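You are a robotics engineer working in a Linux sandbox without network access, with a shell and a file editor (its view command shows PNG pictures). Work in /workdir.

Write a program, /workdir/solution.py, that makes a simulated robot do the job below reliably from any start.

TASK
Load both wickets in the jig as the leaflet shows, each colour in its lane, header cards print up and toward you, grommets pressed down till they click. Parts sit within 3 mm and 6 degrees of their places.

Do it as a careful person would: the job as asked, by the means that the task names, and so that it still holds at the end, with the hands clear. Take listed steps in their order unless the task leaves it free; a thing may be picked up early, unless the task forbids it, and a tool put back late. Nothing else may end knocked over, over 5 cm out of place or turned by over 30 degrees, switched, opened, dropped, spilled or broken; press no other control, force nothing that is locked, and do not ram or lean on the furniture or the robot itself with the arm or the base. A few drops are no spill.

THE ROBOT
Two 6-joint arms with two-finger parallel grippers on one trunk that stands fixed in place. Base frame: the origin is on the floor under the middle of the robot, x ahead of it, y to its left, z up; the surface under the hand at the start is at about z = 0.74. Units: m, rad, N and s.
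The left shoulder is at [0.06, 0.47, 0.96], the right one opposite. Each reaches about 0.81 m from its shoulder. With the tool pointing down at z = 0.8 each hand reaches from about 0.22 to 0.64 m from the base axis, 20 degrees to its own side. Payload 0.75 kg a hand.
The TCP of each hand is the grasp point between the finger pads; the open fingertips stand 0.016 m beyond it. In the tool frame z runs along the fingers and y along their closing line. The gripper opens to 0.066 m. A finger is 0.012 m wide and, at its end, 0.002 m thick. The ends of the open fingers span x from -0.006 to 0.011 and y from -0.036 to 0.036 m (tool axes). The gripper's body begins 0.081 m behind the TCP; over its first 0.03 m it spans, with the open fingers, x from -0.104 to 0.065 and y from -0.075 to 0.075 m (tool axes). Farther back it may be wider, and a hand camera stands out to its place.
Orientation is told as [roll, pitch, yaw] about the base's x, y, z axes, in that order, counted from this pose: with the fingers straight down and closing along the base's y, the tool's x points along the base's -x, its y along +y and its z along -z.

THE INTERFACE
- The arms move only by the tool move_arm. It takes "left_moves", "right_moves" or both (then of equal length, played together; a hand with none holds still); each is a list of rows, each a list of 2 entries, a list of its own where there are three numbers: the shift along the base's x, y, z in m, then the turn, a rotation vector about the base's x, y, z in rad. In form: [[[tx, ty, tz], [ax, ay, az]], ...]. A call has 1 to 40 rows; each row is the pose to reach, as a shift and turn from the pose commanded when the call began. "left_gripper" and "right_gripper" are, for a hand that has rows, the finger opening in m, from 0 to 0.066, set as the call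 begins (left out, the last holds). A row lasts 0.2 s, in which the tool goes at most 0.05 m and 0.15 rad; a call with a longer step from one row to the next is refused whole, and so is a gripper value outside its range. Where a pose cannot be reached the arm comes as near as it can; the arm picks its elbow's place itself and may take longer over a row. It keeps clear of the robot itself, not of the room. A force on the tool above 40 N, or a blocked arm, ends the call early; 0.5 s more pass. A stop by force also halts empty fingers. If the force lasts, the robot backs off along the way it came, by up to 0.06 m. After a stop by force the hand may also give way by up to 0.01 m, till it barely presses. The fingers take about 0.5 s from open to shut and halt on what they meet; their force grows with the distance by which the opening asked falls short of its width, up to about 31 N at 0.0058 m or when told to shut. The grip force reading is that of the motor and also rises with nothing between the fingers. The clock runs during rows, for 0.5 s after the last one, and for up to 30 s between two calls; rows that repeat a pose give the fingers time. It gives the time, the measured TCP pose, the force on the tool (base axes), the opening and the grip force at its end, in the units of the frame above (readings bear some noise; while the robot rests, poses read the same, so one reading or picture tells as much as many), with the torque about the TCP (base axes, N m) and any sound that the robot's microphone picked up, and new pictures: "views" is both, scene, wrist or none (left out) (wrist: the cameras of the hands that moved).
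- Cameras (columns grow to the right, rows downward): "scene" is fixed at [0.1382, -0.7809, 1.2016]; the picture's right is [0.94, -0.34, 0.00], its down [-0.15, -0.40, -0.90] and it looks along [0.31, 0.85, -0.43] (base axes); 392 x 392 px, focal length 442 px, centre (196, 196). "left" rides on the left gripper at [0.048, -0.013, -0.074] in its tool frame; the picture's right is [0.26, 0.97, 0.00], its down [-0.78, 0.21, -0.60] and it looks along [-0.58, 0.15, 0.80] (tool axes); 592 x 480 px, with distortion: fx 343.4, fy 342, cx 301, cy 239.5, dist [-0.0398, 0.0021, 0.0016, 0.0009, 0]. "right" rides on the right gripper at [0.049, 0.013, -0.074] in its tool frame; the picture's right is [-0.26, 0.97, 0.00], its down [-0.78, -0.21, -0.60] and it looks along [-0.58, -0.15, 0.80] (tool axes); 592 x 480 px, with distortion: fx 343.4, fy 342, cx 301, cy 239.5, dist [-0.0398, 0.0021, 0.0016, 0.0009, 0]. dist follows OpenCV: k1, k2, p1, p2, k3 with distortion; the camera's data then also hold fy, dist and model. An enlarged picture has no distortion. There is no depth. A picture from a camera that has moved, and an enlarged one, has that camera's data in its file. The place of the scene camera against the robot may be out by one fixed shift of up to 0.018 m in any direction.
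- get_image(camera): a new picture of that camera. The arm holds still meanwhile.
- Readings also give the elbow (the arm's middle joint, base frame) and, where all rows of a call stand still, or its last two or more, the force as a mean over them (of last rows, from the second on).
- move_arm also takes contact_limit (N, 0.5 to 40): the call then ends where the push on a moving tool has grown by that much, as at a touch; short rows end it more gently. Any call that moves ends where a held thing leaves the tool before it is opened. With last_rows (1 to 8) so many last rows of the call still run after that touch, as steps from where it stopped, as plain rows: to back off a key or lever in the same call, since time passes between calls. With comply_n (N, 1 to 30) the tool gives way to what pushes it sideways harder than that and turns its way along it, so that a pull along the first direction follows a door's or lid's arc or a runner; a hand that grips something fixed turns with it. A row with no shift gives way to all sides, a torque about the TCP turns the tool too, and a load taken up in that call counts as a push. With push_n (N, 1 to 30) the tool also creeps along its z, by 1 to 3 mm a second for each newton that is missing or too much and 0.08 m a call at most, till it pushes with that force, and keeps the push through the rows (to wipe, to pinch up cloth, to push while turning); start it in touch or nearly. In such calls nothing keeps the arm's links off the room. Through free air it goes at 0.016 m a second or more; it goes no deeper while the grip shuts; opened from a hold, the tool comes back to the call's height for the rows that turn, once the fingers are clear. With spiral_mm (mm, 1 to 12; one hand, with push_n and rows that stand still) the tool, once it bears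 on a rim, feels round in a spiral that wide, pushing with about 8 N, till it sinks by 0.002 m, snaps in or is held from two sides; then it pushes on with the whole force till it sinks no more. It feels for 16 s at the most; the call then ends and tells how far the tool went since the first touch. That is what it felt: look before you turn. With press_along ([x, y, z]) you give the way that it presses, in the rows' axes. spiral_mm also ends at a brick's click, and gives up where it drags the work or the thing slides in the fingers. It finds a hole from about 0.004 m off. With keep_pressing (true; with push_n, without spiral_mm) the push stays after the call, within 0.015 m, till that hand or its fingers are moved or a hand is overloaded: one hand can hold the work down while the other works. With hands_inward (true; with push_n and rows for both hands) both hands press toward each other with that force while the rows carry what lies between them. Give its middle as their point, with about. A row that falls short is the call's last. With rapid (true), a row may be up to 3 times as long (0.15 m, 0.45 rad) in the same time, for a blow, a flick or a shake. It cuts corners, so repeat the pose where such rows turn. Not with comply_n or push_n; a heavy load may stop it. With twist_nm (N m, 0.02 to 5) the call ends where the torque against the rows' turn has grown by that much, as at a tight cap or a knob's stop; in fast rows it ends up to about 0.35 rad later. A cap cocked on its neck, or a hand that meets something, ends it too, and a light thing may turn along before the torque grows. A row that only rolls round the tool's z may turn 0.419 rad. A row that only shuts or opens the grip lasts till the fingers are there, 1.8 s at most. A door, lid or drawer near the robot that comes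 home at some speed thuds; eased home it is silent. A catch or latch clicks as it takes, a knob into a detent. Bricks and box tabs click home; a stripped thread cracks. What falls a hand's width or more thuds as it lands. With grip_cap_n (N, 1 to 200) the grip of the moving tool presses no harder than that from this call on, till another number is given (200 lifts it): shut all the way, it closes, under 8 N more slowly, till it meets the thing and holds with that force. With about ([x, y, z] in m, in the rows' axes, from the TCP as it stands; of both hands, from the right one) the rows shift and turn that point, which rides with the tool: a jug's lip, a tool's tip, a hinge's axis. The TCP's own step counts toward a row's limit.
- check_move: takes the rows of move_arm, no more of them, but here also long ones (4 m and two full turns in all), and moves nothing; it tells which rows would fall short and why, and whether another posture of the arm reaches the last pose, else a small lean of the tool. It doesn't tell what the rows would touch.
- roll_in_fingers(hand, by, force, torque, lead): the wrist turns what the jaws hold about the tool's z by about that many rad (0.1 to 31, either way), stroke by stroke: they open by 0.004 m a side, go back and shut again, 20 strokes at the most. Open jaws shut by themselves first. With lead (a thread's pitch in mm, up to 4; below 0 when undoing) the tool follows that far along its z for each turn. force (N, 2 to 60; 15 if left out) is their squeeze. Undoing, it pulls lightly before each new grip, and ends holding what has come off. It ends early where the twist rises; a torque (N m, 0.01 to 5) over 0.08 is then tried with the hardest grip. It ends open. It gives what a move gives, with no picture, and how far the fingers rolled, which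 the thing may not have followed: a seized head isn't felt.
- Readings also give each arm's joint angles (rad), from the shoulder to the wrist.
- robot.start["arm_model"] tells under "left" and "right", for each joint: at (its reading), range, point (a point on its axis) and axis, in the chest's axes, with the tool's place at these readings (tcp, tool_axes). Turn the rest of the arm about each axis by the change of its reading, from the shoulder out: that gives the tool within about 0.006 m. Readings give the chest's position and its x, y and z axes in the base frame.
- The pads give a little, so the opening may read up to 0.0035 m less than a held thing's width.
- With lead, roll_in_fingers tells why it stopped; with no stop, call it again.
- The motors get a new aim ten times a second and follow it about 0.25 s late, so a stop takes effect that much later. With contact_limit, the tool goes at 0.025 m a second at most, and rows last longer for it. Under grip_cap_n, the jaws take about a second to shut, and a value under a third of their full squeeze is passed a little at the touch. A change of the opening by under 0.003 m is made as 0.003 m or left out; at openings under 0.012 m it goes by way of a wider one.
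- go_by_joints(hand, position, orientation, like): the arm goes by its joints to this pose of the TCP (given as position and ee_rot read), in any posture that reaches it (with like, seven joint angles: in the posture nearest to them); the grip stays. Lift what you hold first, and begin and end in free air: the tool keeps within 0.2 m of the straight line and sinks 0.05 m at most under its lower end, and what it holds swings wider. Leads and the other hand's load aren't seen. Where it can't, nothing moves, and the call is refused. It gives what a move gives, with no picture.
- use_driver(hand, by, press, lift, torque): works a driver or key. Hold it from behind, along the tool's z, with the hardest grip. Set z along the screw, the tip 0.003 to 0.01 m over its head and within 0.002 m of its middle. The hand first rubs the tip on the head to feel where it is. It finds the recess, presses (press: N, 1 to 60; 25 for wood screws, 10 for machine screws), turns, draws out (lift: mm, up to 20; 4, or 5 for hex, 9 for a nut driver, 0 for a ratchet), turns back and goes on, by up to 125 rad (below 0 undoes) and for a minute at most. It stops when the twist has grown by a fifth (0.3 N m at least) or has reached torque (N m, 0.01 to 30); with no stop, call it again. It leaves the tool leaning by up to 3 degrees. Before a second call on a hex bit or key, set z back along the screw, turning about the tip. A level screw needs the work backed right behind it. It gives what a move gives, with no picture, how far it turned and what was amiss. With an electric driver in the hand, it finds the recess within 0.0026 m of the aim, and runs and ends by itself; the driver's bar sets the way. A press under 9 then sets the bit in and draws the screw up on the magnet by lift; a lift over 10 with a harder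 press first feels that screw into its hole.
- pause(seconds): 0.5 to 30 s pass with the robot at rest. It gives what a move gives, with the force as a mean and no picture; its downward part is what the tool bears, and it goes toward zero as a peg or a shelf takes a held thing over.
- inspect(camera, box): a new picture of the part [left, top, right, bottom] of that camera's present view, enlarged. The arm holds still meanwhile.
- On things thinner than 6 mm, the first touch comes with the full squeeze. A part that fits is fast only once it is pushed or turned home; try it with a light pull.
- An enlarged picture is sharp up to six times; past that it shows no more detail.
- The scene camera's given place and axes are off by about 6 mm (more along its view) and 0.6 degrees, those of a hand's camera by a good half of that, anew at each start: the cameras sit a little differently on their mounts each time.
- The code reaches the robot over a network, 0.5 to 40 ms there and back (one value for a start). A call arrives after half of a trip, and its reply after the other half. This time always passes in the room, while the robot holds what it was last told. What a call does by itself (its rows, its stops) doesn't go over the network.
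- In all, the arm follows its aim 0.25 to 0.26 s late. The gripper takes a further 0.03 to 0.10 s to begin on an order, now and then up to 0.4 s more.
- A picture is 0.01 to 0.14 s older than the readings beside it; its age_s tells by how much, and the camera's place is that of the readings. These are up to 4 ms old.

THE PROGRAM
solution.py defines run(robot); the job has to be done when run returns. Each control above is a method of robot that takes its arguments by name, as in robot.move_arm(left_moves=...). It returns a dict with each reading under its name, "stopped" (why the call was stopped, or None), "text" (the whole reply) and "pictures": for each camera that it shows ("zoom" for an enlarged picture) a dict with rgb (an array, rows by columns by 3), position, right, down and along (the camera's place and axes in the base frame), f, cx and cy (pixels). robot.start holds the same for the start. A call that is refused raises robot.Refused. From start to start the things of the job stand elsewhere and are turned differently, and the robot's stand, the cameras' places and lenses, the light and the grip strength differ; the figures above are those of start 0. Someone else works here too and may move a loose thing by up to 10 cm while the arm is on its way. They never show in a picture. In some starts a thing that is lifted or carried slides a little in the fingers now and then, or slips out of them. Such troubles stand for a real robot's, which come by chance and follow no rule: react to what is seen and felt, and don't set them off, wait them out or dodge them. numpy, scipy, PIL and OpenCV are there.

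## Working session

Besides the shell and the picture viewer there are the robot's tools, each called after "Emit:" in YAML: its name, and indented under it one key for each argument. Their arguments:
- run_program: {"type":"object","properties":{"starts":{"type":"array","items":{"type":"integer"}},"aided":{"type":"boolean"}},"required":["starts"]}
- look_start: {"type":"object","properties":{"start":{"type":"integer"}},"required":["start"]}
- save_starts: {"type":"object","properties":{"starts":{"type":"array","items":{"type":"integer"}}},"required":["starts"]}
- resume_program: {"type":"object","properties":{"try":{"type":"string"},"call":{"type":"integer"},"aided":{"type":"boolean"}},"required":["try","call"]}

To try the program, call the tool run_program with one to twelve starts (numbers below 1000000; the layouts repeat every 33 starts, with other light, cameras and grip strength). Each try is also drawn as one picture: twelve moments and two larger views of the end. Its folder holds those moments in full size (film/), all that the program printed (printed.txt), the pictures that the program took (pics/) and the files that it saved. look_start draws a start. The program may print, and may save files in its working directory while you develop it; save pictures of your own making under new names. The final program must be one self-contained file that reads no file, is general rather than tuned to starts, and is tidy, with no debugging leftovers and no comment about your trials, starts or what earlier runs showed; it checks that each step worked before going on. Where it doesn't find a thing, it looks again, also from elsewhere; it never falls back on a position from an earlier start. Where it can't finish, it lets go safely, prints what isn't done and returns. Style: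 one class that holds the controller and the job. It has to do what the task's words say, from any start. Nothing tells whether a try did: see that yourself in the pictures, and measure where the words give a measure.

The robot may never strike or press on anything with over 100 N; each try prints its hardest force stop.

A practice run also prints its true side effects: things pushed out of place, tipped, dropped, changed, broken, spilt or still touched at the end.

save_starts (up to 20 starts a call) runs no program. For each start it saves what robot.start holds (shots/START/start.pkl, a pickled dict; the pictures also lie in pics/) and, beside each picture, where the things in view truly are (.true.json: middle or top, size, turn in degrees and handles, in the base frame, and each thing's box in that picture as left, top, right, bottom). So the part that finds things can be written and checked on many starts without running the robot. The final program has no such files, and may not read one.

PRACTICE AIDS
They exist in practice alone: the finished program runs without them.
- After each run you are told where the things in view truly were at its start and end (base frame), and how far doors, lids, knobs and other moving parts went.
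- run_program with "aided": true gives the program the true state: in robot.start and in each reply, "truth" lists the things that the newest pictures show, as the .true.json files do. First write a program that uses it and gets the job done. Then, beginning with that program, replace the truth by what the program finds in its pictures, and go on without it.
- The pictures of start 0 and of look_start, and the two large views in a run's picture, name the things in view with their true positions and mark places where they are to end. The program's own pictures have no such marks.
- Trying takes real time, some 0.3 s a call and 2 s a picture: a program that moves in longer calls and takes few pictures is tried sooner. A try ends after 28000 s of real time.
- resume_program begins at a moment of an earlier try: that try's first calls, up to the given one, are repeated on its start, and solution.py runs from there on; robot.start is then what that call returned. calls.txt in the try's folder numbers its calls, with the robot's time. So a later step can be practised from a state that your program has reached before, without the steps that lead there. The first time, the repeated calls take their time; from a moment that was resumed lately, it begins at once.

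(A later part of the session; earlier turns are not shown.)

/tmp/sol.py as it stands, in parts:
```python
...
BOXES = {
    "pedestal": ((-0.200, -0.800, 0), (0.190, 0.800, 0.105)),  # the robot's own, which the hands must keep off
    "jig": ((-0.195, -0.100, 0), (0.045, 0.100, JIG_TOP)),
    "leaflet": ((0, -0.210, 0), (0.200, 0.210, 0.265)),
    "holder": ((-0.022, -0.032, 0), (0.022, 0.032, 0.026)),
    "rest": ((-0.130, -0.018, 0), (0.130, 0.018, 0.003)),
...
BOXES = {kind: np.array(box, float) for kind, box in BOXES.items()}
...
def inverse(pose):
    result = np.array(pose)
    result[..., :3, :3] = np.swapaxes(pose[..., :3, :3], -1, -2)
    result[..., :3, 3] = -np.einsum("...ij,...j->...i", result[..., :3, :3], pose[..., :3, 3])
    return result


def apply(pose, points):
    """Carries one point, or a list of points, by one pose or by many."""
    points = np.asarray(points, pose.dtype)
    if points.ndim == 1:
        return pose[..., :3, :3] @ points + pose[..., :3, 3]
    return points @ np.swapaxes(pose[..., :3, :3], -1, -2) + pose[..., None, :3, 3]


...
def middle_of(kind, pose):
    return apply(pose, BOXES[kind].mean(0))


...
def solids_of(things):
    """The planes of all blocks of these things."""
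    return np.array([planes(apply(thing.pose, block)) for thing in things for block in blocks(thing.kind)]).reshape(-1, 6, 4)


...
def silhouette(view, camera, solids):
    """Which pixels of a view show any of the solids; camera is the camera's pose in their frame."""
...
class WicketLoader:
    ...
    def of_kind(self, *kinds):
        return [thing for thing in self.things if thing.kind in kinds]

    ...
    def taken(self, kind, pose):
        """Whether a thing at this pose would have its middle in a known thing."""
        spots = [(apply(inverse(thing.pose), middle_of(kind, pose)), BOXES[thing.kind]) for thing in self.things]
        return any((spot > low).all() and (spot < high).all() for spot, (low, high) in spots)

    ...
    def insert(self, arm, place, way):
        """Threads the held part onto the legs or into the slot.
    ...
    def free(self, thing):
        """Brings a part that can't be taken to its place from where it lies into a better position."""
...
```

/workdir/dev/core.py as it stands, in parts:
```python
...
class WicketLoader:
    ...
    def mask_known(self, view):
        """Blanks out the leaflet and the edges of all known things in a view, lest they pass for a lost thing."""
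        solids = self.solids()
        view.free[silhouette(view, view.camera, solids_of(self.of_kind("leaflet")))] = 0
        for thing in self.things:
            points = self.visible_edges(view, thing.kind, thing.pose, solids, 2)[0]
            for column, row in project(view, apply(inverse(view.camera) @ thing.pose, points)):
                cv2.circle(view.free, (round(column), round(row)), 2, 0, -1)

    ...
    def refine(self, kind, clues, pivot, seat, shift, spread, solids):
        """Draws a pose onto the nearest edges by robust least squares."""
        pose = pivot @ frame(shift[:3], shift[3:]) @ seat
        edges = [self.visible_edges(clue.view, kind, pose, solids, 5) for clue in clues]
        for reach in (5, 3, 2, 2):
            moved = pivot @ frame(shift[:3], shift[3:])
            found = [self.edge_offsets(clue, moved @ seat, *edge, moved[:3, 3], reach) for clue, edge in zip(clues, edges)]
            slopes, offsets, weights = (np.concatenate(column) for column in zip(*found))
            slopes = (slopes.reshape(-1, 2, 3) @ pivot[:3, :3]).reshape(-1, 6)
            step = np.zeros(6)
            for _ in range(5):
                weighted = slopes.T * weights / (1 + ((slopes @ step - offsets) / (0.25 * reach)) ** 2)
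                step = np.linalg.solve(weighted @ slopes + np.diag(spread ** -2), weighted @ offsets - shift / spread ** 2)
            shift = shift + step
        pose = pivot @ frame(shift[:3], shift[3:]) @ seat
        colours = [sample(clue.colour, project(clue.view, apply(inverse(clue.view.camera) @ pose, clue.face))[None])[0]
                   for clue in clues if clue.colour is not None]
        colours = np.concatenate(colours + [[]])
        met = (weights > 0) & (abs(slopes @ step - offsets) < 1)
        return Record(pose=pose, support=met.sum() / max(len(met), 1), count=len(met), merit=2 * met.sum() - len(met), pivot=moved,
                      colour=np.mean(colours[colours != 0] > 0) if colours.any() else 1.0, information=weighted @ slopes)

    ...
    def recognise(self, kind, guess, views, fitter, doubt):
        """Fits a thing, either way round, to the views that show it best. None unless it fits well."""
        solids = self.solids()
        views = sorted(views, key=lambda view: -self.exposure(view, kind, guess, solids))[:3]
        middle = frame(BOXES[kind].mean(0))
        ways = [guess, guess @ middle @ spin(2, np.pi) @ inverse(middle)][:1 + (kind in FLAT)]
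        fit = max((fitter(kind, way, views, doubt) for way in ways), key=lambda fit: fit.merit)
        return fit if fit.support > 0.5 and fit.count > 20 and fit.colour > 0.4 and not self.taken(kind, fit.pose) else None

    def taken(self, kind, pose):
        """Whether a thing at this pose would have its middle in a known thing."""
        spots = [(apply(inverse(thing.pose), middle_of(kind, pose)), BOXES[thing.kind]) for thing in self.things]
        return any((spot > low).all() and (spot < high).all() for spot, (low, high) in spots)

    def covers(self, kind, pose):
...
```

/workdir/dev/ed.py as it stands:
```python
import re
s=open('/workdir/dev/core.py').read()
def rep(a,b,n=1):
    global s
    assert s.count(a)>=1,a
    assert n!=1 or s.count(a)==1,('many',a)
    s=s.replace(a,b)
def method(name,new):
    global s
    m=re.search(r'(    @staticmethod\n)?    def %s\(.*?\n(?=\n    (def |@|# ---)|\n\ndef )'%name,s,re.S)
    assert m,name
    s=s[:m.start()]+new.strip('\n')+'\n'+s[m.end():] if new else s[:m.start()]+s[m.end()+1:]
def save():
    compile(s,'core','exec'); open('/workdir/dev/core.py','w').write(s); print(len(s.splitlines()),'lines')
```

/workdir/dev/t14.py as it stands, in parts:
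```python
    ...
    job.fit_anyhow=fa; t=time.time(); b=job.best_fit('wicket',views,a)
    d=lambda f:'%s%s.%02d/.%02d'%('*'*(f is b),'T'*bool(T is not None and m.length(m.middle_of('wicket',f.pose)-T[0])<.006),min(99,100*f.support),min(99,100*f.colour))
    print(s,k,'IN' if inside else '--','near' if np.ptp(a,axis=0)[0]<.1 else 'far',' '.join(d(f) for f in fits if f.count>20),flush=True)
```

View /workdir/dev/t.png

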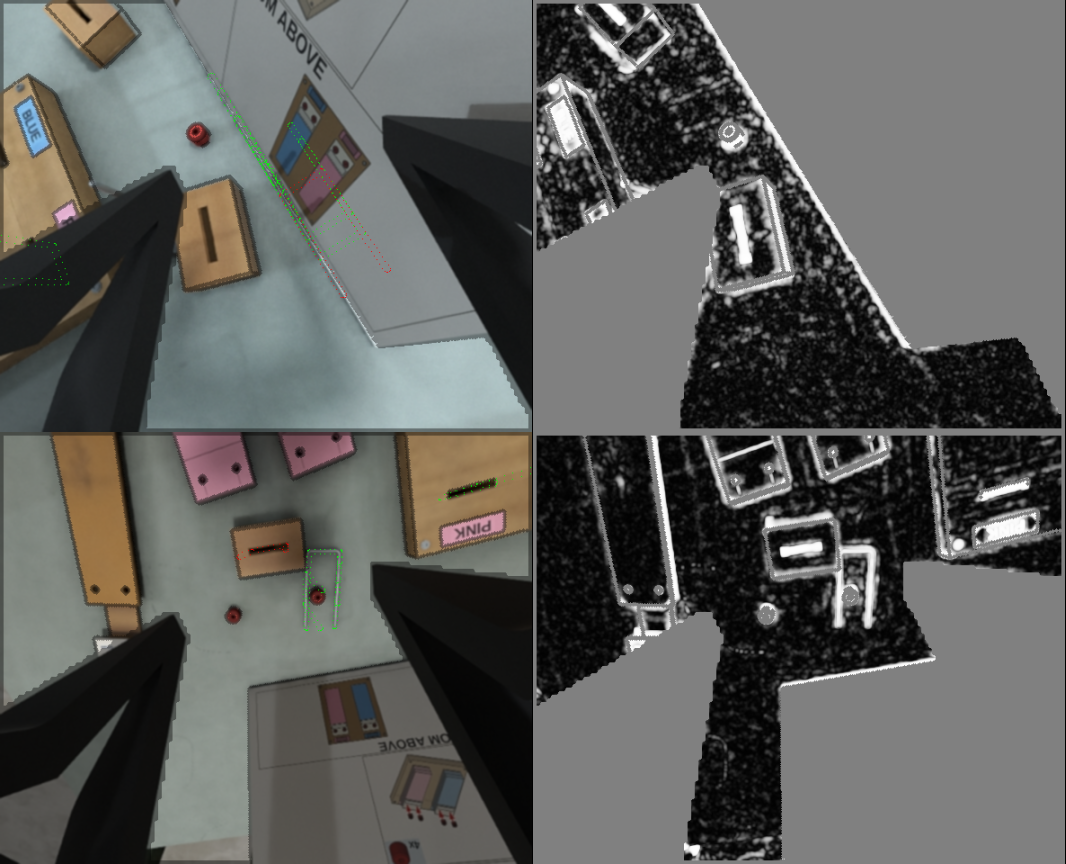

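```bash
cd /workdir; python - <<'E'
import sys; sys.path.insert(0,'/workdir/dev')
from ed import *
rep('''        view.free[silhouette(view, view.camera, solids_of(self.of_kind("leaflet")))] = 0
''','''        view.free *= cv2.erode(np.float32(~silhouette(view, view.camera, solids_of(self.of_kind("leaflet")))), np.ones((15, 15)))
''')
rep('''        return Record(pose=pose, support=met.sum() / max(len(met), 1), count=len(met), merit=2 * met.sum() - len(met), pivot=moved,
                      colour=np.mean(colours[colours != 0] > 0) if colours.any() else 1.0, information=weighted @ slopes)''',
'''        support, colour = met.sum() / max(len(met), 1), np.mean(colours[colours != 0] > 0) if colours.any() else 1.0
        if kind == "wicket":  # its edges are faint, so its thinness counts as much
            support = (support + colour ** 2) / 2
        return Record(pose=pose, support=support, count=len(met), merit=(2 * support - 1) * len(met), pivot=moved,
                      colour=colour, shown=np.sum(colours > 0) / max(len(colours), 1), information=weighted @ slopes)''')
rep('''        return fit if fit.support > 0.5 and fit.count > 20 and fit.colour > 0.4 and not self.taken(kind, fit.pose) else None
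''','''        shown = fit.shown > 0.45 if kind == "wicket" else fit.colour > 0.4
        return fit if fit.support > 0.5 and fit.count > 20 and shown and not self.taken(kind, fit.pose) else None
''')
rep('''        spots = [(apply(inverse(thing.pose), middle_of(kind, pose)), BOXES[thing.kind]) for thing in self.things]
''','''        spots = [(apply(inverse(thing.pose), middle_of(kind, pose)), BOXES[thing.kind]) for thing in self.things
                 if thing.kind == kind or {thing.kind, kind} != {"wicket", "grommet"}]
''')
save()
E
cd dev; sed -i "s#min(99,100\*f.colour))#min(99,100*f.shown))#" t14.py; (python t14.py "{5:[0,2,3,4,11,12],10:[0,1,2,3]}" > /tmp/a.txt 2>&1 & python t14.py "{11:[0,1,2,3,4,5],12:[0,1,2,4]}" > /tmp/b.txt 2>&1; wait); cat /tmp/a.txt /tmp/b.txt; python w2.py
```

```text
1711 lines
5 0 IN far .25/.39 *T.76/.97 .42/.68 .35/.65
5 2 IN far *T.73/.93 .51/.72 .41/.70 .42/.60
5 3 IN near *T.88/.92 .50/.76 .42/.62
5 4 IN far .13/.27 *T.77/.93 .42/.60 .46/.60
5 11 -- far .32/.32 .20/.44 .46/.58 *.59/.65 .57/.58 .36/.44
5 12 -- near .56/.76 .51/.74 .41/.72 .36/.53 .33/.58 .42/.73
10 0 IN far .05/.04 *T.72/.86 .74/.89 .59/.86
10 1 IN near .08/.06 *T.78/.92 .44/.71 .62/.88 .51/.77
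10 2 IN far .15/.37 T.75/.82 *T.75/.81 .58/.70 .51/.60
10 3 IN near .04/.06 *T.76/.97 .45/.70 .63/.88 .52/.68
11 0 IN far .18/.37 .45/.64 .58/.64 .45/.62 *T.85/.81
11 1 -- near .15/.33 .14/.28 .16/.34 .39/.62 .48/.64 .37/.64
11 2 IN far .17/.39 .38/.64 .43/.65 .46/.78 *T.85/.90
11 3 -- near .22/.37 .25/.31 .22/.38 .14/.16
11 4 IN far .22/.27 .41/.64 .38/.65 *T.84/.92
11 5 -- near .35/.05
12 0 IN far .10/.35 *T.77/.98 .32/.54 .36/.50 .65/.57
12 1 IN near .15/.18 *.76/.99 .59/.74
12 2 IN far .06/.20 *T.75/.85 .40/.60 .34/.46 .47/.76
12 4 IN far .12/.35 *T.89/.99 .23/.32 .42/.32 .30/.22
58 bad [ 7 18 25] rms real [0.91 0.61 1.21 1.26] slid [0.94 0.59 2.01 2.21]
```

```bash
cd /workdir && wc -l dev/core.py && sed -n 1,330p dev/core.py
```

```text
1711 dev/core.py
"""Loads two wire wickets in the jig: wickets, backing cards, bag wads, header cards, grommets.

Each arm first calibrates itself against the jig with its hand camera. From then on all poses are
in the jig's frame: the origin lies on the table under the middle between the two slots, x points
away from the robot and z up. Things are found by colour, measured by fitting their edges, and
measured again in the fingers before they are set in.
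"""
from contextlib import suppress
from itertools import product
from types import SimpleNamespace as Record

import cv2
import numpy as np
from scipy.optimize import least_squares
from scipy.spatial.transform import Rotation

import os; WIRE = float(os.environ.get("WIRE", 60)); GAIN = float(os.environ.get("GAIN", 1.5))
SIDES = ("left", "right")

# ---- The robot (m, rad) ----
UPPER_ARM, FOREARM, HAND, JOINT_AXES = (0.05955, 0.0, 0.3), 0.3, 0.1998, (2, 1, 1, 2, 1, 2)
# How far a joint's command must lead its reading against its load and its friction, at lift angles 0 and 1.
SAG = np.array([[0, -13.5, -5.5, 0, -1.5, 0], [0, -27.5, -5.5, 0, -1.5, 0]]) * 1e-3
PLAY = np.array([[1.3, 10, 2, 1.2, 0.3, 1.2], [1.3, 16, 2, 1.2, 0.3, 1.2]]) * 1e-3
STIFFNESS = np.array([43, 265, 227, 10, 37, 10])  # N m per rad
DOWN = np.diag([-1.0, 1.0, -1.0, 1.0])  # the tool pointing down and facing along x
TIP = np.array([0.0036, 0.0, 0.0151])  # midway between the fingertips, in the tool frame
EYE = np.array([0.048, 0.0, -0.074])  # about where a hand's camera is
OPEN, TRUNK_FRONT, MOST_BEND, MOST_LEAN = 0.066, 0.15, 2.35, 0.92
# A finger's cross-sections from the tip up: z, x range, and y range beyond half the opening.
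FINGER = np.array([[0.0151, -0.0013, 0.0085, 0.0, 0.0019],
                   [-0.0399, -0.0207, 0.0196, 0.0051, 0.0254],
                   [-0.0520, -0.0270, 0.0290, 0.0065, 0.0280],
                   [-0.0810, -0.0270, 0.0270, 0.0080, 0.0280]])

# ---- The things of the job (m); a flat part's origin lies under the middle between its holes ----
TABLE_Z, JIG_TOP, REST_TOP, SLOT_FLOOR, LANE_Y, LEG_Y = 0.74, 0.026, 0.014, 0.005, 0.052, 0.016
LEG_RADIUS, HOLE_RADIUS, BORE_RADIUS = 0.002, 0.003, 0.0021
CHAMFER, SQUASH = 0.001, 0.0046  # of a grommet: its rims, and the share by which a newton of grip flattens it
LEAFLET_SLOPE = np.radians(63)
RIBS = ((-0.116, -0.102), (0.004, 0.018), (0.088, 0.124))  # along a card rest
BOXES = {
    "pedestal": ((-0.200, -0.800, 0), (0.190, 0.800, 0.105)),  # the robot's own, which the hands must keep off
    "jig": ((-0.195, -0.100, 0), (0.045, 0.100, JIG_TOP)),
    "leaflet": ((0, -0.210, 0), (0.200, 0.210, 0.265)),
    "holder": ((-0.022, -0.032, 0), (0.022, 0.032, 0.026)),
    "rest": ((-0.130, -0.018, 0), (0.130, 0.018, 0.003)),
    "wicket": ((-0.002, -0.018, 0), (0.002, 0.018, 0.082)),
    "backing": ((-0.170, -0.028, 0), (0.016, 0.028, 0.004)),
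    "blue": ((-0.170, -0.028, 0), (0.016, 0.028, 0.014)),
    "pink": ((-0.170, -0.028, 0), (0.016, 0.028, 0.014)),
    "header": ((-0.026, -0.028, 0), (0.016, 0.028, 0.004)),
    "grommet": ((-0.007, -0.007, 0), (0.007, 0.007, 0.012)),
}
BOXES = {kind: np.array(box, float) for kind, box in BOXES.items()}
SQUEEZE = {"backing": 12, "header": 12, "grommet": 9}  # N; cards and rubber are held gently
DETOUR = 2.0  # what it costs to put a part down on its way, against the cost of an awkward hold
COUNTS = {"leaflet": 1, "blue": 2, "pink": 2, "backing": 2, "header": 2, "holder": 2, "grommet": 4, "wicket": 2}
TABLE = np.array([[-0.42, -0.72], [0.32, 0.66]])  # where things are looked for
BEHIND_JIG = np.array([[0.06, -0.25], [0.32, 0.25]])  # where the leaflet's foot is looked for
WADS, CARDS = ("blue", "pink"), ("backing", "header")
FLAT = WADS + CARDS
LABEL = np.array([[0.024, -0.026, JIG_TOP], [0.041, 0.026, JIG_TOP]])  # about a lane's middle
SLOT = np.array([[-0.00275, -0.0184, JIG_TOP], [0.00275, 0.0184, JIG_TOP]])
# Colours against the table's: log red/green, log blue/green, least log brightness.
COLOURS = {"jig": (0.25, -0.30, -0.9), "holder": (0.30, -0.28, -0.9), "rest": (0.28, -0.23, -0.9),
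           "backing": (0.33, -0.38, -0.9), "blue": (-0.31, 0.28, -0.7), "pink": (0.35, 0.15, -0.6),
           "header": (0.06, 0.04, 0.2), "leaflet": (0.06, 0.04, 0.05), "grommet": (0.92, -0.03, -1.9)}


def frame(shift=(0, 0, 0), turn=(0, 0, 0)):
    """Pose matrices from shifts and rotation vectors."""
    shift, turn = np.broadcast_arrays(np.asarray(shift, float), np.asarray(turn, float))
    pose = np.zeros(shift.shape[:-1] + (4, 4))
    rotation = Rotation.from_rotvec(np.array(turn).reshape(-1, 3)).as_matrix()
    pose[..., :3, :3] = rotation.reshape(shift.shape + (3,))
    pose[..., :3, 3] = shift
    pose[..., 3, 3] = 1
    return pose


def spin(axis, angle):
    """Pose matrices that turn about one coordinate axis."""
    pose = np.tile(np.eye(4), np.shape(angle) + (1, 1))
    i, j = (axis + 1) % 3, (axis + 2) % 3
    pose[..., i, i] = pose[..., j, j] = np.cos(angle)
    pose[..., j, i] = np.sin(angle)
    pose[..., i, j] = -pose[..., j, i]
    return pose


def twist(pose):
    """Shifts and rotation vectors of pose matrices, six numbers each."""
    turn = Rotation.from_matrix(pose[..., :3, :3].reshape(-1, 3, 3)).as_rotvec()
    return np.concatenate([pose[..., :3, 3], turn.reshape(pose.shape[:-2] + (3,))], -1)


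def inverse(pose):
    result = np.array(pose)
    result[..., :3, :3] = np.swapaxes(pose[..., :3, :3], -1, -2)
    result[..., :3, 3] = -np.einsum("...ij,...j->...i", result[..., :3, :3], pose[..., :3, 3])
    return result


def apply(pose, points):
    """Carries one point, or a list of points, by one pose or by many."""
    points = np.asarray(points, pose.dtype)
    if points.ndim == 1:
        return pose[..., :3, :3] @ points + pose[..., :3, 3]
    return points @ np.swapaxes(pose[..., :3, :3], -1, -2) + pose[..., None, :3, 3]


def raised(pose, height):
    return frame((0, 0, height)) @ pose


def length(vectors):
    return np.linalg.norm(vectors, axis=-1)


def heading(pose):
    return np.arctan2(pose[..., 1, 0], pose[..., 0, 0])


def wrap(angle):
    return (angle + np.pi) % (2 * np.pi) - np.pi


def grid(*axes):
    """All combinations of the given values, one per row."""
    return np.stack(np.meshgrid(*axes, indexing="ij"), -1).reshape(-1, len(axes))


def corners(box):
    return grid(*np.transpose(box))


def middle_of(kind, pose):
    return apply(pose, BOXES[kind].mean(0))


def grounded(kind, pose):
    """A part's pose shifted till its middle is over the origin and it touches the ground."""
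    points = apply(pose, corners(BOXES[kind]))
    return frame(-np.append(points.mean(0)[:2], points[:, 2].min())) @ pose


def seats(kind):
    """The ways in which a part can rest on a level top, the steadiest first."""
    tilts = {"wicket": (np.pi / 2, 0), "grommet": (0, np.pi / 2)}.get(kind, [0])
    return [grounded(kind, spin(1, tilt)) for tilt in tilts]


def planes(points):
    """The six outward planes of a block whose eight corners are ordered as by corners()."""
    block, result = points.reshape(2, 2, 2, 3), []
    for axis, end in product(range(3), range(2)):
        face = block.take(end, axis).reshape(4, 3)
        normal = np.cross(face[3] - face[0], face[2] - face[1])
        normal *= np.sign(normal @ (face.mean(0) - points.mean(0))) / length(normal)
        result.append(np.append(normal, -(face @ normal).max()))
    return np.array(result)


def blocks(kind):
    """The corners of the convex blocks that make up a thing."""
    points = corners(BOXES[kind])
    if kind == "leaflet":
        points[:4, 0] = points[:4, 2] / np.tan(LEAFLET_SLOPE)
    if kind == "rest":
        return [points] + [grid(rib, BOXES[kind][:, 1], (0, REST_TOP)) for rib in RIBS]
    if kind == "wicket":
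        return [points * (1, LEG_RADIUS / points[-1, 1], 1) + (0, y, 0) for y in (LEG_Y, -LEG_Y)]
    return [points]


def solids_of(things):
    """The planes of all blocks of these things."""
    return np.array([planes(apply(thing.pose, block)) for thing in things for block in blocks(thing.kind)]).reshape(-1, 6, 4)


def finger_blocks(opening):
    """The corners of the blocks that make up both fingers, in the tool frame."""
    return np.array([[(cut[1 + i], side * (opening / 2 + cut[3 + j]), cut[0])
                      for i, j, cut in product(range(2), range(2), FINGER[n:n + 2])]
                     for n, side in product(range(len(FINGER) - 1), (1, -1))])


def hidden(eye, points, solids):
    """Which points lie behind any of the solids, as seen from the eye."""
    if not len(solids):
        return np.zeros(len(points), bool)
    height = solids[..., :3] @ eye + solids[..., 3]
    rate = np.einsum("spk,nk->nsp", solids[..., :3], points - eye)
    crossing = -height / np.where(abs(rate) < 1e-12, 1e-12, rate)
    enter = np.where(rate < 0, crossing, 0).max(-1)
    leave = np.where(rate >= 0, crossing, 0.99).min(-1)
    return (enter < leave).any(-1)


def ground(spots, solids):
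    """The height of the table, or of the highest solid, at each spot."""
    heights = np.zeros(spots.shape[:-1])
    for solid in solids:
        up = solid[:, 2] > -1e-9
        levels = -(spots[..., :2] @ solid[:, :2].T + solid[:, 3]) / np.where(up, np.maximum(solid[:, 2], 1e-9), solid[:, 2])
        top, bottom = levels[..., up].min(-1), levels[..., ~up].max(-1)
        heights = np.where(top > bottom, np.maximum(heights, top), heights)
    return heights


def ring(centre, radius, count=16):
    """A level circle as a list of short segments."""
    angle = np.linspace(0, 2 * np.pi, count + 1)
    radius *= 1 + (np.pi / count) ** 2 / 2  # the segments' middles lie on the circle
    points = np.add(centre, radius * np.stack([np.cos(angle), np.sin(angle), 0 * angle], -1))
    return list(zip(points, points[1:]))


def rod_sides(start, end, radius, eye):
    """The two outlines of a cylinder as seen from the eye."""
    start, end = np.array(start, float), np.array(end, float)
    across = np.cross(end - start, eye - start)
    across *= radius / (length(across) + 1e-12)
    return [(start + across, end + across), (start - across, end - across)]


def box_edges(box, eye):
    """The edges of a box that the eye can see; a box without height gives its four sides."""
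    facing = np.array([eye < box[0], eye > box[1]])
    edges = []
    for axis, i, j in product(range(3), range(2), range(2)):
        u, v = (axis + 1) % 3, (axis + 2) % 3
        if box[1, axis] > box[0, axis] and (facing[i, u] or facing[j, v]):
            edge = box.copy()
            edge[:, u], edge[:, v] = box[i, u], box[j, v]
            edges.append(edge)
    return list(np.unique(edges, axis=0)) if edges else []


def outline(kind, eye):
    """The segments that a thing shows to the eye, in the thing's frame."""
    if kind == "fingers":
        return [block[[a, b]] for block in finger_blocks(OPEN)[:2] for a, b in ((0, 1), (0, 4), (6, 7))]
    if kind == "leaflet":
        return [blocks(kind)[0][[a, b]] for a, b in ((0, 1), (0, 2), (2, 3))]
    top = BOXES[kind][1, 2]
    if kind == "wicket":
        legs = [((0, y, 0.004), (0, y, top - LEG_RADIUS)) for y in (LEG_Y, -LEG_Y)]
        edges = rod_sides((0, -0.013, LEG_RADIUS), (0, 0.013, LEG_RADIUS), LEG_RADIUS, eye)
        for foot, head in legs:
            sides = rod_sides(foot, head, LEG_RADIUS, eye)
            across = sides[0][1] - head
            up = np.cross(eye - head, across) / length(eye - head)
            up *= np.sign(up[2])
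            arc = [head + np.cos(a) * across + np.sin(a) * up for a in np.linspace(0, np.pi, 7)]
            bend = [(0, foot[1], LEG_RADIUS) + np.cos(a) * across * np.sign(across[1] * foot[1]) - np.sin(a) * up
                    for a in np.linspace(0, np.pi / 2, 5)]
            edges += sides + list(zip(arc, arc[1:])) + list(zip(bend, bend[1:]))
        return edges
    if kind == "grommet":
        radius = BOXES[kind][1, 0]
        face, rim, far_rim = abs(top * (eye[2] < top / 2) - np.array([top, top - CHAMFER, CHAMFER]))
        edges = rod_sides((0, 0, rim), (0, 0, far_rim), radius, eye) + ring((0, 0, rim), radius, 24)
        edges += [edge for edge in ring((0, 0, far_rim), radius, 24) if (edge[0] + edge[1])[:2] @ eye[:2] > 0]
        if not 0 < eye[2] < top:
            edges += ring((0, 0, face), radius - CHAMFER, 12) + ring((0, 0, face), BORE_RADIUS, 12)
        return edges
    edges = box_edges(BOXES[kind], eye)
    if kind in FLAT:
        edges += ring((0, LEG_Y, top), HOLE_RADIUS) + ring((0, -LEG_Y, top), HOLE_RADIUS)
    if kind == "jig":
        for y in (LANE_Y, -LANE_Y):
            edges += box_edges(LABEL + (0, y, 0), eye)
            far = -np.sign(eye[0]) * SLOT[1, 0]  # a slot's far side shows two edges, so it is left out
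            edges += [edge for edge in box_edges(SLOT + (0, y, 0), eye) if not (edge[:, 0] == far).all()]
    return edges


def project(view, points):
    """Pixels of points that are given in the camera's frame."""
    return points[..., :2] / np.maximum(points[..., 2:], 1e-3) * view.focal + view.centre


def silhouette(view, camera, solids):
    """Which pixels of a view show any of the solids; camera is the camera's pose in their frame."""
    rows, columns = view.image.shape[:2]
    pixels = grid(np.arange(1.5, rows, 4), np.arange(1.5, columns, 4))[:, ::-1]
    rays = np.column_stack([(pixels - view.centre) / view.focal, np.ones(len(pixels))])
    covered = hidden(camera[:3, 3], apply(camera, rays), solids)
    return cv2.resize(covered.reshape(rows // 4, -1).astype(np.float32), (columns, rows)) > 0.5


def sample(image, pixels):
    """Interpolated values of an image; zero outside it."""
    flat = np.ascontiguousarray(pixels, np.float32).reshape(-1, pixels.shape[-2], 2)
    return cv2.remap(image, flat, None, cv2.INTER_LINEAR).reshape(pixels.shape[:-1] + image.shape[2:])


class Trouble(Exception):
    """A step didn't work."""


class WicketLoader:
    """The controller and the job."""

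    def __init__(self, robot):
        self.robot = robot
        self.random = np.random.default_rng(0)
        self.arms = [self.describe_arm(side, robot.start) for side in SIDES]
        self.things, self.lanes, self.places = [], [], []
        self.active, self.last_seen, self.snaps = self.arms[0], np.zeros(3), 0
        self.patience = 70  # how many more patches of the table may be searched
        self.read(robot.start)

    # ---------------------------------------------------------------- kinematics

    @staticmethod
    def describe_arm(side, start):
        """What is known of an arm before its calibration."""
        model, picture = start["arm_model"][side], start["pictures"][side]
        joints = [0, 1, 3, 4, 5, 6]
        mirror = -1 if side == "left" else 1
        tool = frame(start[side + "_position"], Rotation.from_euler("xyz", start[side + "_ee_rot"]).as_rotvec())
        axes = Rotation.from_matrix(np.transpose([picture[key] for key in ("right", "down", "along")]))
        mount = inverse(tool @ DOWN) @ frame(picture["position"], axes.as_rotvec())
        centre = np.array([picture["cx"], picture["cy"]]) - 0.5
        lens = np.array([[picture["f"], 0, centre[0]], [0, picture["fy"], centre[1]], [0, 0, 1]])
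        ideal = np.array([[picture["f"], 0, centre[0]], [0, picture["f"], centre[1]], [0, 0, 1]])
        rectify = cv2.initUndistortRectifyMap(lens, np.array(picture["dist"], float), None, ideal,
```

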